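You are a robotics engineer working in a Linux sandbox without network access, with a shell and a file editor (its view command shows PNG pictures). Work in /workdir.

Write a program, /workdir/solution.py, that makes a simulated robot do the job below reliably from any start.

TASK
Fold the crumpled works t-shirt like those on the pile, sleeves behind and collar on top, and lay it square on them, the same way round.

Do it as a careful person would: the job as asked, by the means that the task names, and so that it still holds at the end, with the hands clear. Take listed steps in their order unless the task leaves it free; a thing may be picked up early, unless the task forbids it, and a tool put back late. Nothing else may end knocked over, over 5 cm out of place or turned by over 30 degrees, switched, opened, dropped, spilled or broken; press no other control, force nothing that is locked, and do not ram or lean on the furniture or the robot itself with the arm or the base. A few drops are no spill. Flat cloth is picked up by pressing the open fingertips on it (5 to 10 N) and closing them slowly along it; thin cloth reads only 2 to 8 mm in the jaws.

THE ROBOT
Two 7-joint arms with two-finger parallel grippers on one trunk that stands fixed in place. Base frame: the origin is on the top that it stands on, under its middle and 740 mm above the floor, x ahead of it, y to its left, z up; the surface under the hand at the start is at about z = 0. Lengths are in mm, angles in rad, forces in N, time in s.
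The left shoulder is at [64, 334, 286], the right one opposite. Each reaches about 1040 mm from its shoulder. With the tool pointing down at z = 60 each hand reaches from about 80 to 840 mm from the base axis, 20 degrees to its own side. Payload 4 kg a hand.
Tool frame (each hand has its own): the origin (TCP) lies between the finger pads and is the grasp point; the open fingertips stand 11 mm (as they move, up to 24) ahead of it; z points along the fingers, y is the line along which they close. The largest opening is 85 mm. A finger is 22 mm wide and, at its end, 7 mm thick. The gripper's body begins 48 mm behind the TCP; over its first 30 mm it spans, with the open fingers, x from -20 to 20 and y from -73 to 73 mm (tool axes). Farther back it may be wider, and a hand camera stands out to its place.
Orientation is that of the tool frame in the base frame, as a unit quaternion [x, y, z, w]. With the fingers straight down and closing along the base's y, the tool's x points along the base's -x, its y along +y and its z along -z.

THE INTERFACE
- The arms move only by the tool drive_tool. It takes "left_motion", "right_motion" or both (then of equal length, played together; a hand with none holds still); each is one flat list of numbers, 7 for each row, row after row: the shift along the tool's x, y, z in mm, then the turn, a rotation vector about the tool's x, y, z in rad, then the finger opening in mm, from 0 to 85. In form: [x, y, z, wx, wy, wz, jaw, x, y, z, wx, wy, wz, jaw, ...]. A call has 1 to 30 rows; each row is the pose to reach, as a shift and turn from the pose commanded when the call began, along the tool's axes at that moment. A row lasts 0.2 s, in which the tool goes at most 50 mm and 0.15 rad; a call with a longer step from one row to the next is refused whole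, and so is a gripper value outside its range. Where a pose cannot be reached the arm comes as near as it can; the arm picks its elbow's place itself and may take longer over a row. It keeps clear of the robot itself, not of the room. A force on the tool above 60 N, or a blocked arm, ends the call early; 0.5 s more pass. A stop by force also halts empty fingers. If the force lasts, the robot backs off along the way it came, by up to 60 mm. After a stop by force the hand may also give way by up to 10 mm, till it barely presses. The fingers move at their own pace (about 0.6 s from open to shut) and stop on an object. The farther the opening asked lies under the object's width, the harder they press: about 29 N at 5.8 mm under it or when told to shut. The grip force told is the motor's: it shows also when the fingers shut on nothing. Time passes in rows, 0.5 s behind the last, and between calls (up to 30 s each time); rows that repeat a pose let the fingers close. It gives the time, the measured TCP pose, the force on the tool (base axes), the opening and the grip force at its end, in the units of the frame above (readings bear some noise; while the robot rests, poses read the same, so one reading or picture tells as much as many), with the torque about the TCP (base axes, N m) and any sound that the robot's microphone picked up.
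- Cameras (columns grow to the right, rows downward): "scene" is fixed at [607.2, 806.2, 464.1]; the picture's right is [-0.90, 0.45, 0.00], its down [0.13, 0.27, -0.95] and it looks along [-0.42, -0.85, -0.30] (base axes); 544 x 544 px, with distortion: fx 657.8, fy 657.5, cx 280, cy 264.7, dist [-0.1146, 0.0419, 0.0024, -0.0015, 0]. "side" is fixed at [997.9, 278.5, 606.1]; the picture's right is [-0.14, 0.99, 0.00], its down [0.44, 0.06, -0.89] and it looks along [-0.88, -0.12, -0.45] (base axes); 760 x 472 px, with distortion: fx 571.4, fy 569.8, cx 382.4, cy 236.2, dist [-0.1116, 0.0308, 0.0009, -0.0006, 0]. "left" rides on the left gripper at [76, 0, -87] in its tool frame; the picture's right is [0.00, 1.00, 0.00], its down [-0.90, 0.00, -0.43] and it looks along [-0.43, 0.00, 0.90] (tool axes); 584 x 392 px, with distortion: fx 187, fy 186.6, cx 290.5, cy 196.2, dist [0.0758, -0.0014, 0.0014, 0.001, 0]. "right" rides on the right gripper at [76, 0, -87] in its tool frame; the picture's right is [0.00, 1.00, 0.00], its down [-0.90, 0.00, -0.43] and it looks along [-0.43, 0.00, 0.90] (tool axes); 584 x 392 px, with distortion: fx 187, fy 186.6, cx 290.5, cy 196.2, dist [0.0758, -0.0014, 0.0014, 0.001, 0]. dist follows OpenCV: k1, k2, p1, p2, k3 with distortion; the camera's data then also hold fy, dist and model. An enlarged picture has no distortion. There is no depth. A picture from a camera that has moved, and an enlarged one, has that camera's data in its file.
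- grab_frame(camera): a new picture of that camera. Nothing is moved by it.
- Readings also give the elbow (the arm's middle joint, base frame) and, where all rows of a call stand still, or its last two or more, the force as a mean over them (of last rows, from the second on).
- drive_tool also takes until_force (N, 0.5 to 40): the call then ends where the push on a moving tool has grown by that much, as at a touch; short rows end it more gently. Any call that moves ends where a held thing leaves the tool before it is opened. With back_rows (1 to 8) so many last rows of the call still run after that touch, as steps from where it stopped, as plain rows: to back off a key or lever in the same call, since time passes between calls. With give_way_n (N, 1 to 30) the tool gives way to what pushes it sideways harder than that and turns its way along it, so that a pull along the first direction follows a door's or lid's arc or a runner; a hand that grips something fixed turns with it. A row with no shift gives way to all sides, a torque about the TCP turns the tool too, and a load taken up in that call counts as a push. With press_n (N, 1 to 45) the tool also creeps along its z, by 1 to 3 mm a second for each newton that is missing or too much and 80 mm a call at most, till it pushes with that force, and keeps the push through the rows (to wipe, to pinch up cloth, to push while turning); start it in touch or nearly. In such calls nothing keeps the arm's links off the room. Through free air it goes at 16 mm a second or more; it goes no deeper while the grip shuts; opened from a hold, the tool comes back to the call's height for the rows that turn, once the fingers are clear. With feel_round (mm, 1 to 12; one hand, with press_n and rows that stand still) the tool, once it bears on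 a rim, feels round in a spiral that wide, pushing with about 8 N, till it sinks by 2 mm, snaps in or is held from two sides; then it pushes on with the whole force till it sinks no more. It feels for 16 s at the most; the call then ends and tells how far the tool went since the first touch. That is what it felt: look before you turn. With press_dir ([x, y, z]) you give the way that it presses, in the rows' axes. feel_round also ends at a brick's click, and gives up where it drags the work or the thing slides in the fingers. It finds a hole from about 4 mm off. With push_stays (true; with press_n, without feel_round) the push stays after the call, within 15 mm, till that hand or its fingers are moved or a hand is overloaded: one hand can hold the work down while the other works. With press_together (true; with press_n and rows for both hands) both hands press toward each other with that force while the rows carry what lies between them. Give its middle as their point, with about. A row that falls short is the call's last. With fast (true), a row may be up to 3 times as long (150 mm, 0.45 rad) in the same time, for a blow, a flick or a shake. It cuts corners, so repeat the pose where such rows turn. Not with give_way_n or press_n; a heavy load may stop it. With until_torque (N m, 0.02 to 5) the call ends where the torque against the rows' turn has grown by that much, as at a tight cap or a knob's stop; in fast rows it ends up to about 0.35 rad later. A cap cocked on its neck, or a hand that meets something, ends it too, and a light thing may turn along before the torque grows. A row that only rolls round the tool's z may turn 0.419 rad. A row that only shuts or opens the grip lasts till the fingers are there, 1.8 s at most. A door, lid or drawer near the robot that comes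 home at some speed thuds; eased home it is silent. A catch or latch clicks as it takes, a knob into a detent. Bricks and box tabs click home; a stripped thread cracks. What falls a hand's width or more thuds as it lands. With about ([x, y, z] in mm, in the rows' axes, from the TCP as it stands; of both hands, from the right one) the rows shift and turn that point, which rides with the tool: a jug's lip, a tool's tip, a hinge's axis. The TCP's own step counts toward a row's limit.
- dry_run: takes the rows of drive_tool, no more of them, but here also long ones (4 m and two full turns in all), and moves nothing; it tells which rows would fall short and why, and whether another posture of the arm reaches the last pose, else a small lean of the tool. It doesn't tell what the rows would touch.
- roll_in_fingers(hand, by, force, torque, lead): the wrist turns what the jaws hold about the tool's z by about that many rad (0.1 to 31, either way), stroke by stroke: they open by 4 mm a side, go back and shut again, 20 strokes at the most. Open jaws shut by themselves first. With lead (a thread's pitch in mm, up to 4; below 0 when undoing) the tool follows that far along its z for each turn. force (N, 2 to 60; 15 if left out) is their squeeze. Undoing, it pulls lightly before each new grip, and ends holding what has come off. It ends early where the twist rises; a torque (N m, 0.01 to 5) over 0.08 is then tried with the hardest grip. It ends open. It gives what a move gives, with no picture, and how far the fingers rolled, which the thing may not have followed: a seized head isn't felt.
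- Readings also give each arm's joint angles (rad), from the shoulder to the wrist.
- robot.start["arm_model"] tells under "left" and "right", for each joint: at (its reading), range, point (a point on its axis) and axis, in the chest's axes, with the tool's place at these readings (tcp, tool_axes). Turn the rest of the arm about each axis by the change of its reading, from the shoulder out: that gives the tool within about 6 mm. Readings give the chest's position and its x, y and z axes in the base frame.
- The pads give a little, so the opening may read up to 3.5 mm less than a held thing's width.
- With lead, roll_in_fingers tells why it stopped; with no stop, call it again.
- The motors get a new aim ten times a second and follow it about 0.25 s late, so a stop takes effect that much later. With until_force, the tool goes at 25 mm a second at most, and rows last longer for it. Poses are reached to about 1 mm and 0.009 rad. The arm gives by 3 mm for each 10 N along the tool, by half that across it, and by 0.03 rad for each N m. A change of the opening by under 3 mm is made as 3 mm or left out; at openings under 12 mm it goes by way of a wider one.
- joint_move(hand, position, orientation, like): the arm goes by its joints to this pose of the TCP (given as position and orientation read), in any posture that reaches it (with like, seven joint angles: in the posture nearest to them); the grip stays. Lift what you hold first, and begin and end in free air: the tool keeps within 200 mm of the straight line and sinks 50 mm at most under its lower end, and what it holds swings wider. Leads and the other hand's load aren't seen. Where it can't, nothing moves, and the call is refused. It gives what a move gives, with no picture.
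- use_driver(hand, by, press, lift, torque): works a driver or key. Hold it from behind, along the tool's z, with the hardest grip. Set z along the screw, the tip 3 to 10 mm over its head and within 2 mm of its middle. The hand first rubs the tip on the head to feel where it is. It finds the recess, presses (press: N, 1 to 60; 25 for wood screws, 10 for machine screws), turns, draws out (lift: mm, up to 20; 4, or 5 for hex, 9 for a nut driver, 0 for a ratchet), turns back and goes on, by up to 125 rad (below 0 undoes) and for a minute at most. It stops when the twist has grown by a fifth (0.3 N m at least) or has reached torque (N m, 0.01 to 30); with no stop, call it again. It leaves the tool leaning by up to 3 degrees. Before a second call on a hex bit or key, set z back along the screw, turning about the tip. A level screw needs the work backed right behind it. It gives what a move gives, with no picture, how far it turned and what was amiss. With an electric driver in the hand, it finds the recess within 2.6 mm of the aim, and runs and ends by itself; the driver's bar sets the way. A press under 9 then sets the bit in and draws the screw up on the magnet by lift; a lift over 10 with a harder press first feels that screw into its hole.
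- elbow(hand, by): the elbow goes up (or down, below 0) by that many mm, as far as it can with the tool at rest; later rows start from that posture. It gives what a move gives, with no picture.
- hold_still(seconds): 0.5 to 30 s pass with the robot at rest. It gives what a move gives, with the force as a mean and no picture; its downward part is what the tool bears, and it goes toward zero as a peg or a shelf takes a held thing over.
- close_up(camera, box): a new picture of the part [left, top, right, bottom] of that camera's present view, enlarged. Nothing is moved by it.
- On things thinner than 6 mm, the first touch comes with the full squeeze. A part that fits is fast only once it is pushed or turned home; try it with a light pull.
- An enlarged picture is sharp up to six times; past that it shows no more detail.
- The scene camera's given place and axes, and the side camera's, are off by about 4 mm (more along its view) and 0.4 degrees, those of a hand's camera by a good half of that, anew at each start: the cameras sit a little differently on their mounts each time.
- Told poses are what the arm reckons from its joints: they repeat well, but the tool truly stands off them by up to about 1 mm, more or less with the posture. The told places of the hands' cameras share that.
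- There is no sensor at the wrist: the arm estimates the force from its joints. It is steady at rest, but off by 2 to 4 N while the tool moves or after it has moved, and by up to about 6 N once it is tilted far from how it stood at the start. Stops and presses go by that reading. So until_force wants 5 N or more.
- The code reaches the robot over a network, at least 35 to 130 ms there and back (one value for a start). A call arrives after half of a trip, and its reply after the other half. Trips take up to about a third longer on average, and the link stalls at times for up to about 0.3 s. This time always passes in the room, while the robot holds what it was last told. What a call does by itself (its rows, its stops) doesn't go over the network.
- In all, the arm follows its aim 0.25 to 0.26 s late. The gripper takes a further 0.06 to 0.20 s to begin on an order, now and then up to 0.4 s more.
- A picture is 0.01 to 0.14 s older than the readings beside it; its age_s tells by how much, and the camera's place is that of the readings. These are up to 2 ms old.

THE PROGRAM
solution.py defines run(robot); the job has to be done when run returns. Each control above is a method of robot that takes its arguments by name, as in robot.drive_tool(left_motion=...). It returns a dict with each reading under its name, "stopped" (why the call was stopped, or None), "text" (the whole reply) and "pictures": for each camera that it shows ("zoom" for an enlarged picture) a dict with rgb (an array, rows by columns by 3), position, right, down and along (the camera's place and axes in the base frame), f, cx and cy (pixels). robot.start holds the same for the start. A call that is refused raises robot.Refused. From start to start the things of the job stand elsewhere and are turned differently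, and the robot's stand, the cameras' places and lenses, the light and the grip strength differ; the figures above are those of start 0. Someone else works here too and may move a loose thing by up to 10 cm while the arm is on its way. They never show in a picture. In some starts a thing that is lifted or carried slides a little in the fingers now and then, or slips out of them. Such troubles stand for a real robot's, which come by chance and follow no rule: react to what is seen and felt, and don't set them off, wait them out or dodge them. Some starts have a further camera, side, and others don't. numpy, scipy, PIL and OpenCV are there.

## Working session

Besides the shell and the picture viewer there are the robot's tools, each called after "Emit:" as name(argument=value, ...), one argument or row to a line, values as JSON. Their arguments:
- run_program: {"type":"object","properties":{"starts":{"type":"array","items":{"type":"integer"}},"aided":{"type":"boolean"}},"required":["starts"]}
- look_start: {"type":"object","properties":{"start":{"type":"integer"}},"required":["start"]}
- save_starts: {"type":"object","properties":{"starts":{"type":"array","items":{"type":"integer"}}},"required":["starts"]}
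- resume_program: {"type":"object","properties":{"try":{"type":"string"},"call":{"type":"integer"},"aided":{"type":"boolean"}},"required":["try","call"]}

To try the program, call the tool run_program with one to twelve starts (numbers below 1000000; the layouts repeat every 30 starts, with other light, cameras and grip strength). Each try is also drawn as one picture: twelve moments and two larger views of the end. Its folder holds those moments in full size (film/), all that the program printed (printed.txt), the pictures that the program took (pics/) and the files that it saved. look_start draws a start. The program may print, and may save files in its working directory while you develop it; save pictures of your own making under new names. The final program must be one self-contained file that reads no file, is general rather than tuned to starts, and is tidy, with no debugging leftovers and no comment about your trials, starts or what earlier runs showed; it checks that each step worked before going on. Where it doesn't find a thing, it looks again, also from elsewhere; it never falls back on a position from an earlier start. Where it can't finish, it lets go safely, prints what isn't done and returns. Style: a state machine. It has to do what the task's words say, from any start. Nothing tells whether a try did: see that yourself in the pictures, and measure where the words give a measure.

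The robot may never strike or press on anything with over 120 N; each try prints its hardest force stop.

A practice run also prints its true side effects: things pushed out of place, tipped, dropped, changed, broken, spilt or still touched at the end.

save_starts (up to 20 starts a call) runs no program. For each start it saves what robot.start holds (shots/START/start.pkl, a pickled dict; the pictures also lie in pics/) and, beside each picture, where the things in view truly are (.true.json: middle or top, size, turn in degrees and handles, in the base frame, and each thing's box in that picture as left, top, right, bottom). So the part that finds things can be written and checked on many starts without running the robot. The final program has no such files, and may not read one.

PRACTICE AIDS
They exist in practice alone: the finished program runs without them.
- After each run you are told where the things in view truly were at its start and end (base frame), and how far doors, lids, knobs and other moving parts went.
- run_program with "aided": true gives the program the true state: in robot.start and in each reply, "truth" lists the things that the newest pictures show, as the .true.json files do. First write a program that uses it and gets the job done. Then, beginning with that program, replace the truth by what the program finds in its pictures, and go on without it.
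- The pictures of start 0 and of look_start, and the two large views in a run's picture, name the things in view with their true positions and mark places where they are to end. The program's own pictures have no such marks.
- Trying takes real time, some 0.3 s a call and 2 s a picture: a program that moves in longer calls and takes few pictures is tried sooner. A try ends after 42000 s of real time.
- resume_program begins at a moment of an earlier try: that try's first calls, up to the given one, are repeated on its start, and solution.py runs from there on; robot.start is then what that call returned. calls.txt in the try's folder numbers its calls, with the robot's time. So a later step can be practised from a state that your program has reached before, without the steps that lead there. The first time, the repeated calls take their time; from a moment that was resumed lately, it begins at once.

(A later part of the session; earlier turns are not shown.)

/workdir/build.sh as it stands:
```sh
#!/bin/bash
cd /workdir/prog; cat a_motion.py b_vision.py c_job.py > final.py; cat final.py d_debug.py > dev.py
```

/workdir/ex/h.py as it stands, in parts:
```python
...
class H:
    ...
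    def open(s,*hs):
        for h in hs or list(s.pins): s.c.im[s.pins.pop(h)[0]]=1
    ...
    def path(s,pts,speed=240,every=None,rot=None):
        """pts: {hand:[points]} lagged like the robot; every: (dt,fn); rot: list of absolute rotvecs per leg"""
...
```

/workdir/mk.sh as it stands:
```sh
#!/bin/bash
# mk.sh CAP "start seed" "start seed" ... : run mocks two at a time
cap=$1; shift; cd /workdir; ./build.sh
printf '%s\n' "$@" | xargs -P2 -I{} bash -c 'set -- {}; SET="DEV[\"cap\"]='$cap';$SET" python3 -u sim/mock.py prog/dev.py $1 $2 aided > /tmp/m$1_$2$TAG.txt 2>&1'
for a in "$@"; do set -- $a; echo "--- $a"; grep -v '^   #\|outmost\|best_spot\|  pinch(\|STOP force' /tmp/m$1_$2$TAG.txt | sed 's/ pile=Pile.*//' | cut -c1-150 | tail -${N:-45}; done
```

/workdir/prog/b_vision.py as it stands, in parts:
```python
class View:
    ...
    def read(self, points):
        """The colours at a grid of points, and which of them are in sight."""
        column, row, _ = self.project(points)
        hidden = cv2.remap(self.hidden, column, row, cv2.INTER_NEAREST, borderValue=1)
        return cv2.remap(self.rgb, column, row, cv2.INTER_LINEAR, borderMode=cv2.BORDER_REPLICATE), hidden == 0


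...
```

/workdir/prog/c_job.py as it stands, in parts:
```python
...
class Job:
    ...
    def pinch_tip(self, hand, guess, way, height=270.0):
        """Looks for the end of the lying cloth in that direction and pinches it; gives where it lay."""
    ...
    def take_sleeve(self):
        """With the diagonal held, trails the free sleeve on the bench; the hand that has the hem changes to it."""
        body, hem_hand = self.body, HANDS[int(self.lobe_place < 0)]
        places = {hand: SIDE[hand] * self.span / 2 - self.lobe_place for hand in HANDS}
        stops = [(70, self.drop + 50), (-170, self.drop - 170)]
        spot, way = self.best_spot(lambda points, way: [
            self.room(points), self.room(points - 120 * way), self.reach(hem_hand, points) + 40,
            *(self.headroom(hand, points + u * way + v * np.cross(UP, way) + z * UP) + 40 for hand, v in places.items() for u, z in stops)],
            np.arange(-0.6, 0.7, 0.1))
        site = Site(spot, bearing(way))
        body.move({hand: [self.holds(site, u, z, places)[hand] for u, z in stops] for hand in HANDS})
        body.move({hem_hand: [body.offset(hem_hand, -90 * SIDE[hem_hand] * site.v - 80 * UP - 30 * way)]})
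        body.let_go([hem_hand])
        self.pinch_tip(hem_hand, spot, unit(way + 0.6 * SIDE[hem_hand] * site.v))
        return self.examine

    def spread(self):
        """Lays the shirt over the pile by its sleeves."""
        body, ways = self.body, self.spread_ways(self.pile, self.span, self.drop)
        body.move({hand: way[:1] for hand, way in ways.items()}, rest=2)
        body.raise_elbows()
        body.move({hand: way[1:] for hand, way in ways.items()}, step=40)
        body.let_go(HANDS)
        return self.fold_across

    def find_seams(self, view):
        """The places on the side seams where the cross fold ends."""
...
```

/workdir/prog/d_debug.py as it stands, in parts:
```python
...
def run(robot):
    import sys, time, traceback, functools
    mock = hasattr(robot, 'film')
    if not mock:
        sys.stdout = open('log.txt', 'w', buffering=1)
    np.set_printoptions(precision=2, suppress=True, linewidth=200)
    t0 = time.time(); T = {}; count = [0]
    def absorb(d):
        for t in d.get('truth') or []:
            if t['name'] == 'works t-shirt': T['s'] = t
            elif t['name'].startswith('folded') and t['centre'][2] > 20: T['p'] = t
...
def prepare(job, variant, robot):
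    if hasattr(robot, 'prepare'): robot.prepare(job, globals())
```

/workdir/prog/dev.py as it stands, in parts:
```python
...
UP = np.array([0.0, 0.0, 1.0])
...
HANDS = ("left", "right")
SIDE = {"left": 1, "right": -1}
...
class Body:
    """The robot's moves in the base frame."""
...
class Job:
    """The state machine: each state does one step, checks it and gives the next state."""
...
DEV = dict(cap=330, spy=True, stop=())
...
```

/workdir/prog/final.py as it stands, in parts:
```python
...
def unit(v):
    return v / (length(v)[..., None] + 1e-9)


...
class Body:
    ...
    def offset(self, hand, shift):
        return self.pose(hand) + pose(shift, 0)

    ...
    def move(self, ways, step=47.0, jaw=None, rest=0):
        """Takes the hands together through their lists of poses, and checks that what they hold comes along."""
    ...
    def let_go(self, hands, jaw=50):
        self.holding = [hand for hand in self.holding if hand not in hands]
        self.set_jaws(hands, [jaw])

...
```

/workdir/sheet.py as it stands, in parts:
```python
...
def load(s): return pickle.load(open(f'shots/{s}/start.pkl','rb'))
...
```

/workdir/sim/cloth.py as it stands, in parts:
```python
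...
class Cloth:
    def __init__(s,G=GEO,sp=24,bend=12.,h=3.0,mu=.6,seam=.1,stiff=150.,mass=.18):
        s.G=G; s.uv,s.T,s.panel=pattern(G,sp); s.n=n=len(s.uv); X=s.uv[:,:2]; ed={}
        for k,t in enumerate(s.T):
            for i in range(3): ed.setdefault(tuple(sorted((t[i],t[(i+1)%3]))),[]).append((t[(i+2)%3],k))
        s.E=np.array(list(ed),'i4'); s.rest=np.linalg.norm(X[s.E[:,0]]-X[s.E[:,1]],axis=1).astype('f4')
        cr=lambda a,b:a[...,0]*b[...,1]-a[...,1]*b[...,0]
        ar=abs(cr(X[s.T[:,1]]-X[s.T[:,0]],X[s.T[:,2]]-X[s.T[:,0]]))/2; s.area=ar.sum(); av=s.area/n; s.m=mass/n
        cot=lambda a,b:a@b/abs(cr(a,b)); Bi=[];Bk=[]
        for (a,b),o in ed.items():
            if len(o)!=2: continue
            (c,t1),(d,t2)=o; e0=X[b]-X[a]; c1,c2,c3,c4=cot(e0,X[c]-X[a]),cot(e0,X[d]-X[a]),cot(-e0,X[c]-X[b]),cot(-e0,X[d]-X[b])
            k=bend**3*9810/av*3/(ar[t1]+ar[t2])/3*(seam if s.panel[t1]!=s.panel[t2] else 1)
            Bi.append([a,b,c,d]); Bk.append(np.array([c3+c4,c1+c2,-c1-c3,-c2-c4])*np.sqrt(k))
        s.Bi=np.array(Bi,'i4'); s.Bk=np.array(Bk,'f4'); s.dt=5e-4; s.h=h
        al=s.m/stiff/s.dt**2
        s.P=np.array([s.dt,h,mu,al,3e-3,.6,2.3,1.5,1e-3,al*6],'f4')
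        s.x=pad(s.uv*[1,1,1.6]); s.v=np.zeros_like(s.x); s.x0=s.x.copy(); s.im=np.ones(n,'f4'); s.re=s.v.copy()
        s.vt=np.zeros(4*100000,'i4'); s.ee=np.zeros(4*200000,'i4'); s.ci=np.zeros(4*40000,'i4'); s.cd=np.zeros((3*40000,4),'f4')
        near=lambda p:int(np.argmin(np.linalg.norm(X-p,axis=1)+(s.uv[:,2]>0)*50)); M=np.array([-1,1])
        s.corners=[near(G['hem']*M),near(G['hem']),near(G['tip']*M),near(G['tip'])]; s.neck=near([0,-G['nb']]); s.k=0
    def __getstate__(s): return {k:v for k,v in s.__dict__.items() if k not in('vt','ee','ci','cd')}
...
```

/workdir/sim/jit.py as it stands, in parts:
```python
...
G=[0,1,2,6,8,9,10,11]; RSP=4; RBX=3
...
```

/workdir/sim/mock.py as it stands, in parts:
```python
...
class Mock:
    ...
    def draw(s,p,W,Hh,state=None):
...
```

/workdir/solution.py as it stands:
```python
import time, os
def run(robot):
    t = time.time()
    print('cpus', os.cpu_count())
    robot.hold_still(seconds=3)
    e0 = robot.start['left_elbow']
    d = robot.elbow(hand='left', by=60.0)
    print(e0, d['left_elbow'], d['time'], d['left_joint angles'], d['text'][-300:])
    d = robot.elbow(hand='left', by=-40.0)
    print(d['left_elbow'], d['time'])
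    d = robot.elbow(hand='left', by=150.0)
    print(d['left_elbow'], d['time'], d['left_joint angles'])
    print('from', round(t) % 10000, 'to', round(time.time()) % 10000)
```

View /workdir/v/a.png

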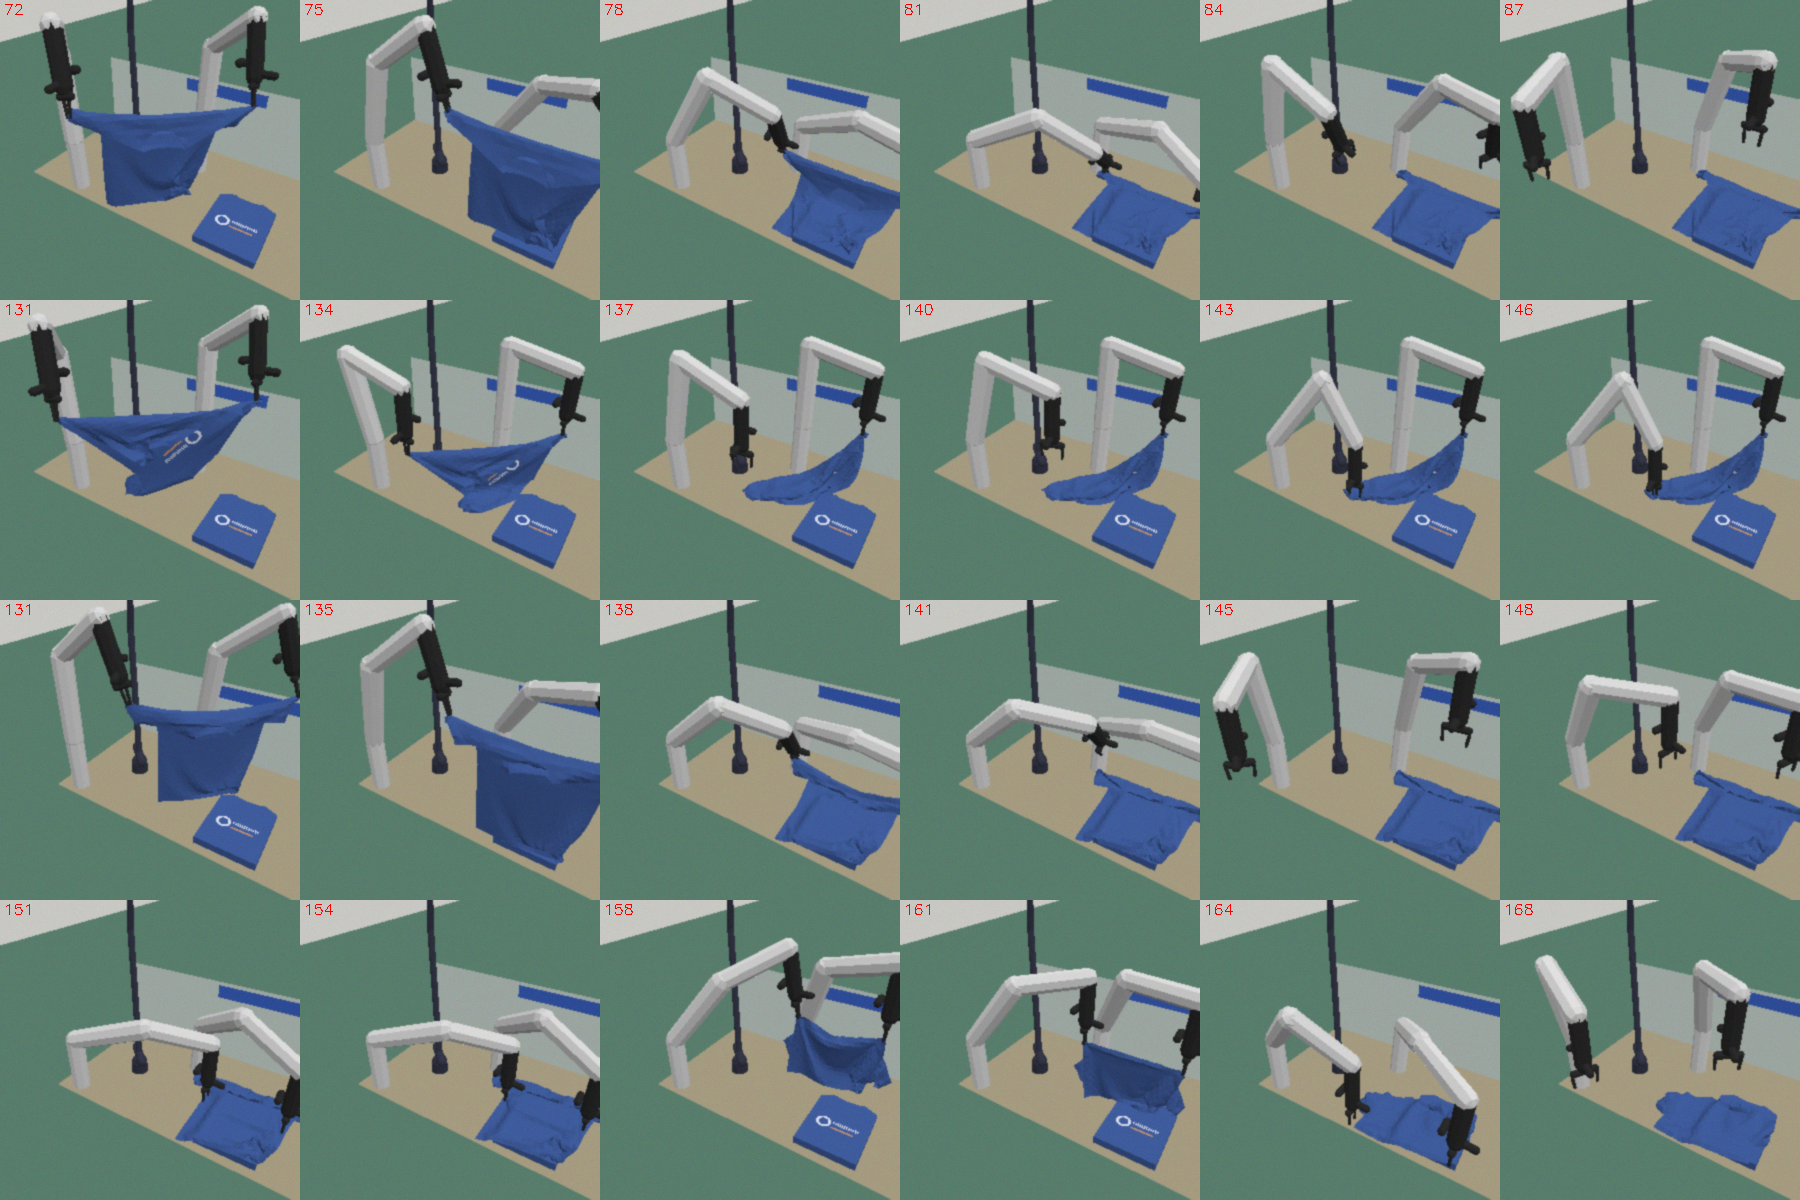

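```bash
cd /workdir && python3 - <<'E'
def rep(a,b):
    global s
    assert s.count(a)==1,(s.count(a),a)
    s=s.replace(a,b)
p='sim/cloth.py'; s=open(p).read()
rep("near(G['tip']*M),near(G['tip'])]","near(G['tip']),near(G['tip']*M)]")
open(p,'w').write(s)
p='prog/c_job.py'; s=open(p).read()
rep("stops = [(70, self.drop + 50), (-170, self.drop - 170)]","stops = [(90, self.drop + 40), (-210, self.drop - 210), (-235, 150)]")
rep('''        body.move({hem_hand: [body.offset(hem_hand, -90 * SIDE[hem_hand] * site.v - 80 * UP - 30 * way)]})
        body.let_go([hem_hand])
        self.pinch_tip(hem_hand, spot, unit(way + 0.6 * SIDE[hem_hand] * site.v))
''','''        body.move({hem_hand: [body.offset(hem_hand, -20 * SIDE[hem_hand] * site.v - 100 * UP)]})
        body.let_go([hem_hand])
        body.move({hem_hand: [body.offset(hem_hand, 120 * UP)]})
        self.pinch_tip(hem_hand, spot, unit(way + 0.45 * SIDE[hem_hand] * site.v))
''')
rep('''        body.let_go(HANDS)
        return self.fold_across
''','''        body.let_go(HANDS)
        body.move({hand: [body.offset(hand, 70 * UP - 110 * self.pile.site.v)] for hand in HANDS})
        return self.fold_across
''')
open(p,'w').write(s)
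E
rm sim/heap_*.npy; ./mk.sh 200 "7 0" "1 1"
```

```text
--- 7 0
0 0; 100 0; 200 0; 300 0; 400 0; 500 0; 600 0; 700 0; 800 0; 900 0; 1000 0; == survey t=0.0 span=None drop=None at=None holding=[] pile=None
  HELD {}
  refit(View, True) -> Pile([529.86 355.73],45.8,280x360,38)
  refit(View, False) -> Pile([529.93 356.08],46.0,278x360,39)
== pick_up t=30.7 span=None drop=None at=None holding=[]
  HELD {}
  pinch_tip(right, [411.56  21.85   0.  ], [0.95 0.3  0.  ]) -> [407.72  19.6    0.  ]
== take_lowest t=44.8 span=None drop=None at=None holding=['right']
  HELD {'right': [[-333, -163]]}
  lower_edge(Site, 90, 90, (View, View, View)) -> (<0>, [220 140  90  80 110 110 110])
  pinch_tip(left, [320. 170.   0.], [-0.27  0.96 -0.  ]) -> [311.15 148.03   0.  ]
== examine t=63.3 span=None drop=None at=None holding=['right', 'left']
  HELD {'left': [[179, -648]], 'right': [[-333, -163]]}
  stretch(810.0) -> 780.3
  lower_edge(Site, 300, 40, (View, View)) -> (<0>, [380 340 300 270 240 220 200 180 170 180 180 170 170 150 150 160 330 370 410 430 440])
== take_sleeve t=71.1 span=765.3 drop=420.0 at=120.0 holding=['right', 'left']
  HELD {'left': [[179, -648]], 'right': [[-333, -163]]}
  pinch_tip(left, [480. 100.   0.], [0.91 0.41 0.  ]) -> [458.37   8.71   0.  ]
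== examine t=87.5 span=765.3 drop=420.0 at=120.0 holding=['right', 'left']
  HELD {'left': [[276, -149]], 'right': [[-333, -163]]}
  stretch(810.0) -> 630.3
  lower_edge(Site, 300, 40, (View, View)) -> (<0>, [440 440 440 440 430 100  70  80  90 100 100 100 100 100 100  90 100 110 130 170 440])
== spread t=95.2 span=615.3 drop=470.0 at=-100.0 holding=['right', 'left']
  HELD {'left': [[276, -149]], 'right': [[-333, -163]]}
== fold_across t=105.9 span=615.3 drop=470.0 at=-100.0 holding=[]
  HELD {}
  find_seams(View) -> ([326.91 318.58   0.  ], [592.09 601.87   0.  ])
  stretch(470.0) -> 463.4
== fold_sides t=130.9 span=615.3 drop=470.0 at=-100.0 holding=[]
  HELD {}
  find_logo(Map) -> <1000>
== inspect t=156.1 span=615.3 drop=470.0 at=-100.0 holding=[]
  HELD {}
  find_logo(Map) -> <1267>
== return_pile t=160.2 span=615.3 drop=470.0 at=-100.0 holding=[]
  HELD {}
== finish t=160.2 span=615.3 drop=470.0 at=-100.0 holding=[]
  HELD {}
The shirt lies folded on the pile.
bench -223.0 527.0 home Pile([529.93 356.08],46.0,278x360,39) station Pile([529.93 356.08],46.0,278x360,39)
end t=162 real=261
--- 1 1
  HELD {}
  pinch_tip(right, [559.3  123.79   0.  ], [0.95 0.3  0.  ]) -> [565.49 114.76   0.  ]
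== take_lowest t=44.9 span=None drop=None at=None holding=['right']
  HELD {'right': [[-343, -162]]}
  refit(View, False) -> Pile([538.28 359.67],45.9,276x360,39)
  push_pile(Site) -> True
  lower_edge(Site, 90, 90, (View, View, View)) -> (<0>, [110  80  90 100 130 150 180])
  pinch_tip(left, [330. 180.   0.], [-0.27  0.96 -0.  ]) -> [260.82 102.07   0.  ]
== examine t=77.0 span=None drop=None at=None holding=['right', 'left']
  HELD {'left': [[189, -641]], 'right': [[-343, -162]]}
  stretch(810.0) -> 765.2
  lower_edge(Site, 300, 40, (View, View)) -> (<0>, [350 330 310 280 230 220 210 200 170 160 140 140 140 130 120 150 330 350 380 400 440])
== take_sleeve t=85.8 span=750.2 drop=450.0 at=105.0 holding=['right', 'left']
  HELD {'left': [[189, -641]], 'right': [[-343, -162]]}
  pinch_tip(left, [480. 100.   0.], [0.91 0.41 0.  ]) -> [490.81  89.2    0.  ]
== examine t=103.2 span=750.2 drop=450.0 at=105.0 holding=['right', 'left']
  HELD {'left': [[332, -164]], 'right': [[-343, -162]]}
  stretch(810.0) -> 708.3
  lower_edge(Site, 300, 40, (View, View)) -> (<0>, [440 340 100 100  90  90  90  90  70  60  60  60  80  80  90  80 140 400 440 440 440])
== spread t=112.0 span=693.3 drop=490.0 at=-10.0 holding=['right', 'left']
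  HELD {'left': [[332, -164]], 'right': [[-343, -162]]}
== fold_across t=123.4 span=693.3 drop=490.0 at=-10.0 holding=[]
  HELD {}
  find_seams(View) -> ([330.4  268.65   0.  ], [581.61 568.28   0.  ])
  stretch(470.0) -> 469.5
== fold_sides t=150.3 span=693.3 drop=490.0 at=-10.0 holding=[]
  HELD {}
  find_logo(Map) -> <1081>
== inspect t=177.7 span=693.3 drop=490.0 at=-10.0 holding=[]
  HELD {}
  find_logo(Map) -> <1284>
== return_pile t=181.7 span=693.3 drop=490.0 at=-10.0 holding=[]
  HELD {}
!! t=183.4 left falls short by 6 in row 6 [ 3.02 -0.53  2.05  2.19  1.16  1.24 -2.5 ]
!! t=184.2 left falls short by 11 in row 0 [ 3.02 -0.7   2.03  2.24  1.3   1.31 -2.68]
!! t=193.6 left falls short by 9 in row 4 [ 2.47 -0.89  1.44  0.84  1.19  2.01 -1.1 ]
!! t=196.7 left falls short by 14 in row 0 [ 2.51 -0.83  1.57  0.63  1.13  2.01 -0.93]
  refit(View, False) -> None
  refit(View, False) -> Pile([661.9 486.6],46.6,284x358,39)
  push_pile(Site) -> True
== finish t=200.7 span=693.3 drop=490.0 at=-10.0 holding=[]
  HELD {}
The shirt lies folded on the pile.
bench -223.0 527.0 home Pile([671.43 496.86],45.9,279x360,39) station Pile([539.81 360.96],45.9,279x360,39)
end t=203 real=327
```

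```bash
cd /workdir && cat > mt.py <<'E'
# top views of mock film at given times: python3 mt.py DIR t1 t2 ...  (appends a row per DIR)
import sys,pickle,cv2
sys.path.insert(0,'sim'); import mock,numpy as np
rows=[]
for spec in sys.argv[1:]:
    d,ts=spec.split(':'); m=mock.Mock.__new__(mock.Mock); m.__dict__.update(pickle.load(open(f'/tmp/mock/{d}/m.pkl','rb'))); row=[]
    for t in ts.split(','):
        side=t.endswith('s'); t=float(t.rstrip('s')); x=list(min(m.film,key=lambda x:abs(x[5]-t))); x[1]=x[1][:4]; x[2]=x[2][:4]; x[3]=x[3][:4]
        if side: al=m.V*.97-mock.Z*.243; p=dict(position=x[4]+mock.Z*200-al*1500,along=al,right=m.U,down=np.cross(al,m.U),f=720,cx=180,cy=180)
        else: p=dict(position=x[4]+mock.Z*3000-m.U*50+m.V*50,along=-mock.Z,right=m.U,down=-m.V,f=1300,cx=180,cy=180)
        row.append(cv2.putText(m.draw(p,360,360,x),f'{d} {x[5]:.0f}',(3,14),0,.5,(255,0,0)))
    rows.append(np.hstack(row))
W=max(r.shape[1] for r in rows); cv2.imwrite('/workdir/v/a.png',np.vstack([np.pad(r,((0,0),(0,W-r.shape[1]),(0,0))) for r in rows])[...,::-1])
E
python3 mt.py 7_0:110,134,149s,152s,160 1_1:128,154,170s,174s,182
```

```text
(no output)
```

View /workdir/v/a.png

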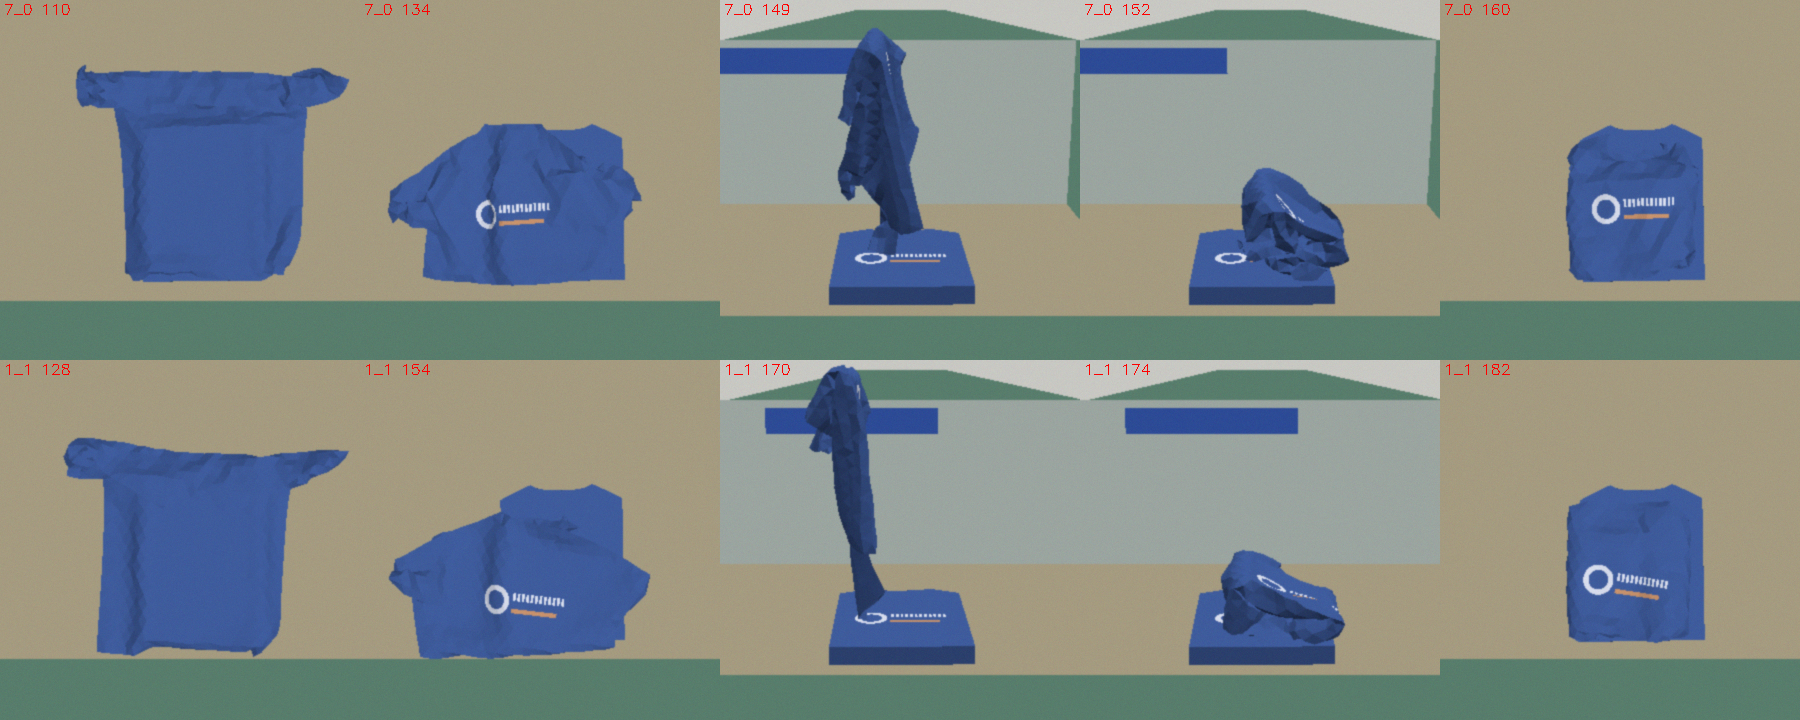

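```bash
cd /workdir && ./build.sh
cp prog/dev.py solution.py && cat >> solution.py <<'E'


def prepare(job, variant, robot):
    def pinch(self, spots, jaw):
        print('would pinch', spots); raise KeyboardInterrupt
    Body.pinch = pinch
    DEV['cap'] = 70
    Job.MISHAP_LIMIT = 0
E
```

```text
(no output)
```

Emit:
run_program(
  starts=[0,1,2,7,9,10,14,16,20,23,26,29],
  aided=true,
)

```text
start 0: the program ran to its end; ended at 0 s after 0 calls; force stops 0; side effects: none; picture: runs/009_start0/film.png
truly, at the start (base frame, mm): works t-shirt middle [305.0, 158.0, 45.0], its own corners (two of the hem, then the upper outer ends) [[293.0, 157.0, 55.0], [337.0, 78.0, 2.0], [296.0, 133.0, 1.0], [427.0, 190.0, 1.0]], the middle of its top edge [343.0, 163.0, 4.0], 13% lying open; folded works t-shirt middle [600.0, 426.0, 29.0], turned 46.0 degrees; folded works t-shirt middle [592.0, 444.0, 9.0], turned 44.0 degrees
truly, at the end (base frame, mm): works t-shirt middle [305.0, 158.0, 45.0], its own corners (two of the hem, then the upper outer ends) [[293.0, 157.0, 55.0], [337.0, 78.0, 2.0], [296.0, 133.0, 1.0], [427.0, 190.0, 1.0]], the middle of its top edge [343.0, 163.0, 4.0], 13% lying open; folded works t-shirt middle [600.0, 426.0, 29.0], turned 46.0 degrees; folded works t-shirt middle [592.0, 444.0, 9.0], turned 44.0 degrees
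== survey t=0.0 span=None drop=None at=None holding=[] pile=None
Traceback (most recent call last):
  File "solution.py", line 1047, in run
    job.run()
    ~~~~~~~^^
  File "solution.py", line 516, in run
    state = state()
  File "solution.py", line 1034, in g
    if mock: robot.mark(name)
             ~~~~~~~~~~^^^^^^
TypeError: Robot.__getattr__.<locals>.call() takes 0 positional arguments but 1 was given

start 1: the program ran to its end; ended at 0 s after 0 calls; force stops 0; side effects: none; picture: runs/009_start1/film.png
truly, at the start (base frame, mm): works t-shirt middle [355.0, 189.0, 45.0], its own corners (two of the hem, then the upper outer ends) [[344.0, 194.0, 55.0], [337.0, 104.0, 2.0], [334.0, 172.0, 1.0], [474.0, 147.0, 1.0]], the middle of its top edge [390.0, 171.0, 4.0], 13% lying open; folded works t-shirt middle [671.0, 497.0, 29.0], turned 46.0 degrees; folded works t-shirt middle [663.0, 514.0, 9.0], turned 44.0 degrees
truly, at the end (base frame, mm): works t-shirt middle [355.0, 189.0, 45.0], its own corners (two of the hem, then the upper outer ends) [[344.0, 194.0, 55.0], [337.0, 104.0, 2.0], [334.0, 172.0, 1.0], [474.0, 147.0, 1.0]], the middle of its top edge [390.0, 171.0, 4.0], 13% lying open; folded works t-shirt middle [671.0, 497.0, 29.0], turned 46.0 degrees; folded works t-shirt middle [663.0, 514.0, 9.0], turned 44.0 degrees
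== survey t=0.0 span=None drop=None at=None holding=[] pile=None
Traceback (most recent call last):
  File "solution.py", line 1047, in run
    job.run()
    ~~~~~~~^^
  File "solution.py", line 516, in run
    state = state()
  File "solution.py", line 1034, in g
    if mock: robot.mark(name)
             ~~~~~~~~~~^^^^^^
TypeError: Robot.__getattr__.<locals>.call() takes 0 positional arguments but 1 was given

start 2: the program ran to its end; ended at 0 s after 0 calls; force stops 0; side effects: none; picture: runs/009_start2/film.png
truly, at the start (base frame, mm): works t-shirt middle [253.0, 107.0, 45.0], its own corners (two of the hem, then the upper outer ends) [[241.0, 108.0, 55.0], [271.0, 22.0, 2.0], [240.0, 84.0, 1.0], [379.0, 118.0, 1.0]], the middle of its top edge [292.0, 105.0, 4.0], 13% lying open; folded works t-shirt middle [565.0, 391.0, 29.0], turned 46.0 degrees; folded works t-shirt middle [557.0, 408.0, 9.0], turned 44.0 degrees
truly, at the end (base frame, mm): works t-shirt middle [253.0, 107.0, 45.0], its own corners (two of the hem, then the upper outer ends) [[241.0, 108.0, 55.0], [271.0, 22.0, 2.0], [240.0, 84.0, 1.0], [379.0, 118.0, 1.0]], the middle of its top edge [292.0, 105.0, 4.0], 13% lying open; folded works t-shirt middle [565.0, 391.0, 29.0], turned 46.0 degrees; folded works t-shirt middle [557.0, 408.0, 9.0], turned 44.0 degrees
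== survey t=0.0 span=None drop=None at=None holding=[] pile=None
Traceback (most recent call last):
  File "solution.py", line 1047, in run
    job.run()
    ~~~~~~~^^
  File "solution.py", line 516, in run
    state = state()
  File "solution.py", line 1034, in g
    if mock: robot.mark(name)
             ~~~~~~~~~~^^^^^^
TypeError: Robot.__getattr__.<locals>.call() takes 0 positional arguments but 1 was given

start 7: the program ran to its end; ended at 0 s after 0 calls; force stops 0; side effects: none; picture: runs/009_start7/film.png
truly, at the start (base frame, mm): works t-shirt middle [191.0, 38.0, 45.0], its own corners (two of the hem, then the upper outer ends) [[180.0, 42.0, 55.0], [185.0, -48.0, 1.0], [172.0, 19.0, 1.0], [315.0, 14.0, 1.0]], the middle of its top edge [228.0, 26.0, 4.0], 13% lying open; folded works t-shirt middle [530.0, 356.0, 29.0], turned 46.0 degrees; folded works t-shirt middle [522.0, 373.0, 9.0], turned 44.0 degrees
truly, at the end (base frame, mm): works t-shirt middle [191.0, 38.0, 45.0], its own corners (two of the hem, then the upper outer ends) [[180.0, 42.0, 55.0], [185.0, -48.0, 1.0], [172.0, 19.0, 1.0], [315.0, 14.0, 1.0]], the middle of its top edge [228.0, 26.0, 4.0], 13% lying open; folded works t-shirt middle [530.0, 356.0, 29.0], turned 46.0 degrees; folded works t-shirt middle [522.0, 373.0, 9.0], turned 44.0 degrees
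== survey t=0.0 span=None drop=None at=None holding=[] pile=None
Traceback (most recent call last):
  File "solution.py", line 1047, in run
    job.run()
    ~~~~~~~^^
  File "solution.py", line 516, in run
    state = state()
  File "solution.py", line 1034, in g
    if mock: robot.mark(name)
             ~~~~~~~~~~^^^^^^
TypeError: Robot.__getattr__.<locals>.call() takes 0 positional arguments but 1 was given

start 9: the program ran to its end; ended at 0 s after 0 calls; force stops 0; side effects: none; picture: runs/009_start9/film.png
truly, at the start (base frame, mm): works t-shirt middle [193.0, -37.0, 45.0], its own corners (two of the hem, then the upper outer ends) [[183.0, -31.0, 55.0], [164.0, -119.0, 1.0], [170.0, -51.0, 1.0], [306.0, -94.0, 1.0]], the middle of its top edge [225.0, -59.0, 4.0], 13% lying open; folded works t-shirt middle [565.0, 320.0, 29.0], turned 46.0 degrees; folded works t-shirt middle [557.0, 337.0, 9.0], turned 44.0 degrees
truly, at the end (base frame, mm): works t-shirt middle [193.0, -37.0, 45.0], its own corners (two of the hem, then the upper outer ends) [[183.0, -31.0, 55.0], [164.0, -119.0, 1.0], [170.0, -51.0, 1.0], [306.0, -94.0, 1.0]], the middle of its top edge [225.0, -59.0, 4.0], 13% lying open; folded works t-shirt middle [565.0, 320.0, 29.0], turned 46.0 degrees; folded works t-shirt middle [557.0, 337.0, 9.0], turned 44.0 degrees
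== survey t=0.0 span=None drop=None at=None holding=[] pile=None
Traceback (most recent call last):
  File "solution.py", line 1047, in run
    job.run()
    ~~~~~~~^^
  File "solution.py", line 516, in run
    state = state()
  File "solution.py", line 1034, in g
    if mock: robot.mark(name)
             ~~~~~~~~~~^^^^^^
TypeError: Robot.__getattr__.<locals>.call() takes 0 positional arguments but 1 was given

start 10: the program ran to its end; ended at 0 s after 0 calls; force stops 0; side effects: none; picture: runs/009_start10/film.png
truly, at the start (base frame, mm): works t-shirt middle [153.0, -135.0, 45.0], its own corners (two of the hem, then the upper outer ends) [[160.0, -125.0, 55.0], [71.0, -110.0, 1.0], [139.0, -113.0, 1.0], [102.0, -251.0, 1.0]], the middle of its top edge [133.0, -169.0, 4.0], 13% lying open; folded works t-shirt middle [127.0, -576.0, 29.0], turned -89.0 degrees; folded works t-shirt middle [145.0, -583.0, 9.0], turned -91.0 degrees
truly, at the end (base frame, mm): works t-shirt middle [153.0, -135.0, 45.0], its own corners (two of the hem, then the upper outer ends) [[160.0, -125.0, 55.0], [71.0, -110.0, 1.0], [139.0, -113.0, 1.0], [102.0, -251.0, 1.0]], the middle of its top edge [133.0, -169.0, 4.0], 13% lying open; folded works t-shirt middle [127.0, -576.0, 29.0], turned -89.0 degrees; folded works t-shirt middle [145.0, -583.0, 9.0], turned -91.0 degrees
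== survey t=0.0 span=None drop=None at=None holding=[] pile=None
Traceback (most recent call last):
  File "solution.py", line 1047, in run
    job.run()
    ~~~~~~~^^
  File "solution.py", line 516, in run
    state = state()
  File "solution.py", line 1034, in g
    if mock: robot.mark(name)
             ~~~~~~~~~~^^^^^^
TypeError: Robot.__getattr__.<locals>.call() takes 0 positional arguments but 1 was given

start 14: the program ran to its end; ended at 0 s after 0 calls; force stops 0; side effects: none; picture: runs/009_start14/film.png
truly, at the start (base frame, mm): works t-shirt middle [194.0, -187.0, 45.0], its own corners (two of the hem, then the upper outer ends) [[201.0, -177.0, 55.0], [113.0, -159.0, 2.0], [181.0, -164.0, 1.0], [139.0, -300.0, 1.0]], the middle of its top edge [173.0, -219.0, 4.0], 13% lying open; folded works t-shirt middle [177.0, -626.0, 29.0], turned -89.0 degrees; folded works t-shirt middle [195.0, -633.0, 9.0], turned -91.0 degrees
truly, at the end (base frame, mm): works t-shirt middle [194.0, -187.0, 45.0], its own corners (two of the hem, then the upper outer ends) [[201.0, -177.0, 55.0], [113.0, -159.0, 2.0], [181.0, -164.0, 1.0], [139.0, -300.0, 1.0]], the middle of its top edge [173.0, -219.0, 4.0], 13% lying open; folded works t-shirt middle [177.0, -626.0, 29.0], turned -89.0 degrees; folded works t-shirt middle [195.0, -633.0, 9.0], turned -91.0 degrees
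== survey t=0.0 span=None drop=None at=None holding=[] pile=None
Traceback (most recent call last):
  File "solution.py", line 1047, in run
    job.run()
    ~~~~~~~^^
  File "solution.py", line 516, in run
    state = state()
  File "solution.py", line 1034, in g
    if mock: robot.mark(name)
             ~~~~~~~~~~^^^^^^
TypeError: Robot.__getattr__.<locals>.call() takes 0 positional arguments but 1 was given

start 16: the program ran to its end; ended at 0 s after 0 calls; force stops 0; side effects: none; picture: runs/009_start16/film.png
truly, at the start (base frame, mm): works t-shirt middle [171.0, -153.0, 45.0], its own corners (two of the hem, then the upper outer ends) [[172.0, -141.0, 55.0], [86.0, -169.0, 1.0], [147.0, -140.0, 1.0], [180.0, -278.0, 1.0]], the middle of its top edge [169.0, -191.0, 4.0], 13% lying open; folded works t-shirt middle [426.0, -459.0, 29.0], turned -44.0 degrees; folded works t-shirt middle [443.0, -451.0, 9.0], turned -46.0 degrees
truly, at the end (base frame, mm): works t-shirt middle [171.0, -153.0, 45.0], its own corners (two of the hem, then the upper outer ends) [[172.0, -141.0, 55.0], [86.0, -169.0, 1.0], [147.0, -140.0, 1.0], [180.0, -278.0, 1.0]], the middle of its top edge [169.0, -191.0, 4.0], 13% lying open; folded works t-shirt middle [426.0, -459.0, 29.0], turned -44.0 degrees; folded works t-shirt middle [443.0, -451.0, 9.0], turned -46.0 degrees
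== survey t=0.0 span=None drop=None at=None holding=[] pile=None
Traceback (most recent call last):
  File "solution.py", line 1047, in run
    job.run()
    ~~~~~~~^^
  File "solution.py", line 516, in run
    state = state()
  File "solution.py", line 1034, in g
    if mock: robot.mark(name)
             ~~~~~~~~~~^^^^^^
TypeError: Robot.__getattr__.<locals>.call() takes 0 positional arguments but 1 was given

start 20: the program ran to its end; ended at 0 s after 0 calls; force stops 0; side effects: none; picture: runs/009_start20/film.png
truly, at the start (base frame, mm): works t-shirt middle [125.0, 127.0, 45.0], its own corners (two of the hem, then the upper outer ends) [[122.0, 115.0, 55.0], [211.0, 134.0, 1.0], [146.0, 111.0, 1.0], [129.0, 253.0, 1.0]], the middle of its top edge [131.0, 165.0, 4.0], 13% lying open
truly, at the end (base frame, mm): works t-shirt middle [125.0, 127.0, 45.0], its own corners (two of the hem, then the upper outer ends) [[122.0, 115.0, 55.0], [211.0, 134.0, 1.0], [146.0, 111.0, 1.0], [129.0, 253.0, 1.0]], the middle of its top edge [131.0, 165.0, 4.0], 13% lying open
== survey t=0.0 span=None drop=None at=None holding=[] pile=None
Traceback (most recent call last):
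  File "solution.py", line 1047, in run
    job.run()
    ~~~~~~~^^
  File "solution.py", line 516, in run
    state = state()
  File "solution.py", line 1034, in g
    if mock: robot.mark(name)
             ~~~~~~~~~~^^^^^^
TypeError: Robot.__getattr__.<locals>.call() takes 0 positional arguments but 1 was given

start 23: the program ran to its end; ended at 0 s after 0 calls; force stops 0; side effects: none; picture: runs/009_start23/film.png
truly, at the start (base frame, mm): works t-shirt middle [207.0, -58.0, 45.0], its own corners (two of the hem, then the upper outer ends) [[196.0, -55.0, 55.0], [209.0, -144.0, 2.0], [190.0, -78.0, 1.0], [333.0, -70.0, 1.0]], the middle of its top edge [245.0, -66.0, 4.0], 13% lying open; folded works t-shirt middle [459.0, 285.0, 29.0], turned 46.0 degrees
truly, at the end (base frame, mm): works t-shirt middle [207.0, -58.0, 45.0], its own corners (two of the hem, then the upper outer ends) [[196.0, -55.0, 55.0], [209.0, -144.0, 2.0], [190.0, -78.0, 1.0], [333.0, -70.0, 1.0]], the middle of its top edge [245.0, -66.0, 4.0], 13% lying open; folded works t-shirt middle [459.0, 285.0, 29.0], turned 46.0 degrees
== survey t=0.0 span=None drop=None at=None holding=[] pile=None
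Traceback (most recent call last):
  File "solution.py", line 1047, in run
    job.run()
    ~~~~~~~^^
  File "solution.py", line 516, in run
    state = state()
  File "solution.py", line 1034, in g
    if mock: robot.mark(name)
             ~~~~~~~~~~^^^^^^
TypeError: Robot.__getattr__.<locals>.call() takes 0 positional arguments but 1 was given

start 26: the program ran to its end; ended at 0 s after 0 calls; force stops 0; side effects: none; picture: runs/009_start26/film.png
truly, at the start (base frame, mm): works t-shirt middle [197.0, -35.0, 45.0], its own corners (two of the hem, then the upper outer ends) [[186.0, -38.0, 55.0], [237.0, -112.0, 1.0], [191.0, -61.0, 1.0], [316.0, 8.0, 1.0]], the middle of its top edge [235.0, -27.0, 4.0], 13% lying open
truly, at the end (base frame, mm): works t-shirt middle [197.0, -35.0, 45.0], its own corners (two of the hem, then the upper outer ends) [[186.0, -38.0, 55.0], [237.0, -112.0, 1.0], [191.0, -61.0, 1.0], [316.0, 8.0, 1.0]], the middle of its top edge [235.0, -27.0, 4.0], 13% lying open
== survey t=0.0 span=None drop=None at=None holding=[] pile=None
Traceback (most recent call last):
  File "solution.py", line 1047, in run
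    job.run()
    ~~~~~~~^^
  File "solution.py", line 516, in run
    state = state()
  File "solution.py", line 1034, in g
    if mock: robot.mark(name)
             ~~~~~~~~~~^^^^^^
TypeError: Robot.__getattr__.<locals>.call() takes 0 positional arguments but 1 was given

start 29: the program ran to its end; ended at 0 s after 0 calls; force stops 0; side effects: none; picture: runs/009_start29/film.png
truly, at the start (base frame, mm): works t-shirt middle [144.0, 125.0, 45.0], its own corners (two of the hem, then the upper outer ends) [[133.0, 121.0, 55.0], [192.0, 53.0, 1.0], [141.0, 99.0, 1.0], [257.0, 182.0, 1.0]], the middle of its top edge [181.0, 138.0, 4.0], 13% lying open; folded works t-shirt middle [123.0, 626.0, 29.0], turned 91.0 degrees
truly, at the end (base frame, mm): works t-shirt middle [144.0, 125.0, 45.0], its own corners (two of the hem, then the upper outer ends) [[133.0, 121.0, 55.0], [192.0, 53.0, 1.0], [141.0, 99.0, 1.0], [257.0, 182.0, 1.0]], the middle of its top edge [181.0, 138.0, 4.0], 13% lying open; folded works t-shirt middle [123.0, 626.0, 29.0], turned 91.0 degrees
== survey t=0.0 span=None drop=None at=None holding=[] pile=None
Traceback (most recent call last):
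  File "solution.py", line 1047, in run
    job.run()
    ~~~~~~~^^
  File "solution.py", line 516, in run
    state = state()
  File "solution.py", line 1034, in g
    if mock: robot.mark(name)
             ~~~~~~~~~~^^^^^^
TypeError: Robot.__getattr__.<locals>.call() takes 0 positional arguments but 1 was given
```

```bash
cd /workdir && sed -i "s/mock = hasattr(robot, 'film')/mock = type(robot).__name__ == 'Mock'/; s/if hasattr(robot, 'prepare'): robot.prepare/if type(robot).__name__ == 'Mock': robot.prepare/" prog/d_debug.py && ./build.sh && cp prog/dev.py solution.py && cat >> solution.py <<'E'


def prepare(job, variant, robot):
    def pinch(self, spots, jaw):
        print('would pinch', spots); raise KeyboardInterrupt
    Body.pinch = pinch
    DEV['cap'] = 70
    Job.MISHAP_LIMIT = 0
E
```

```text
(no output)
```

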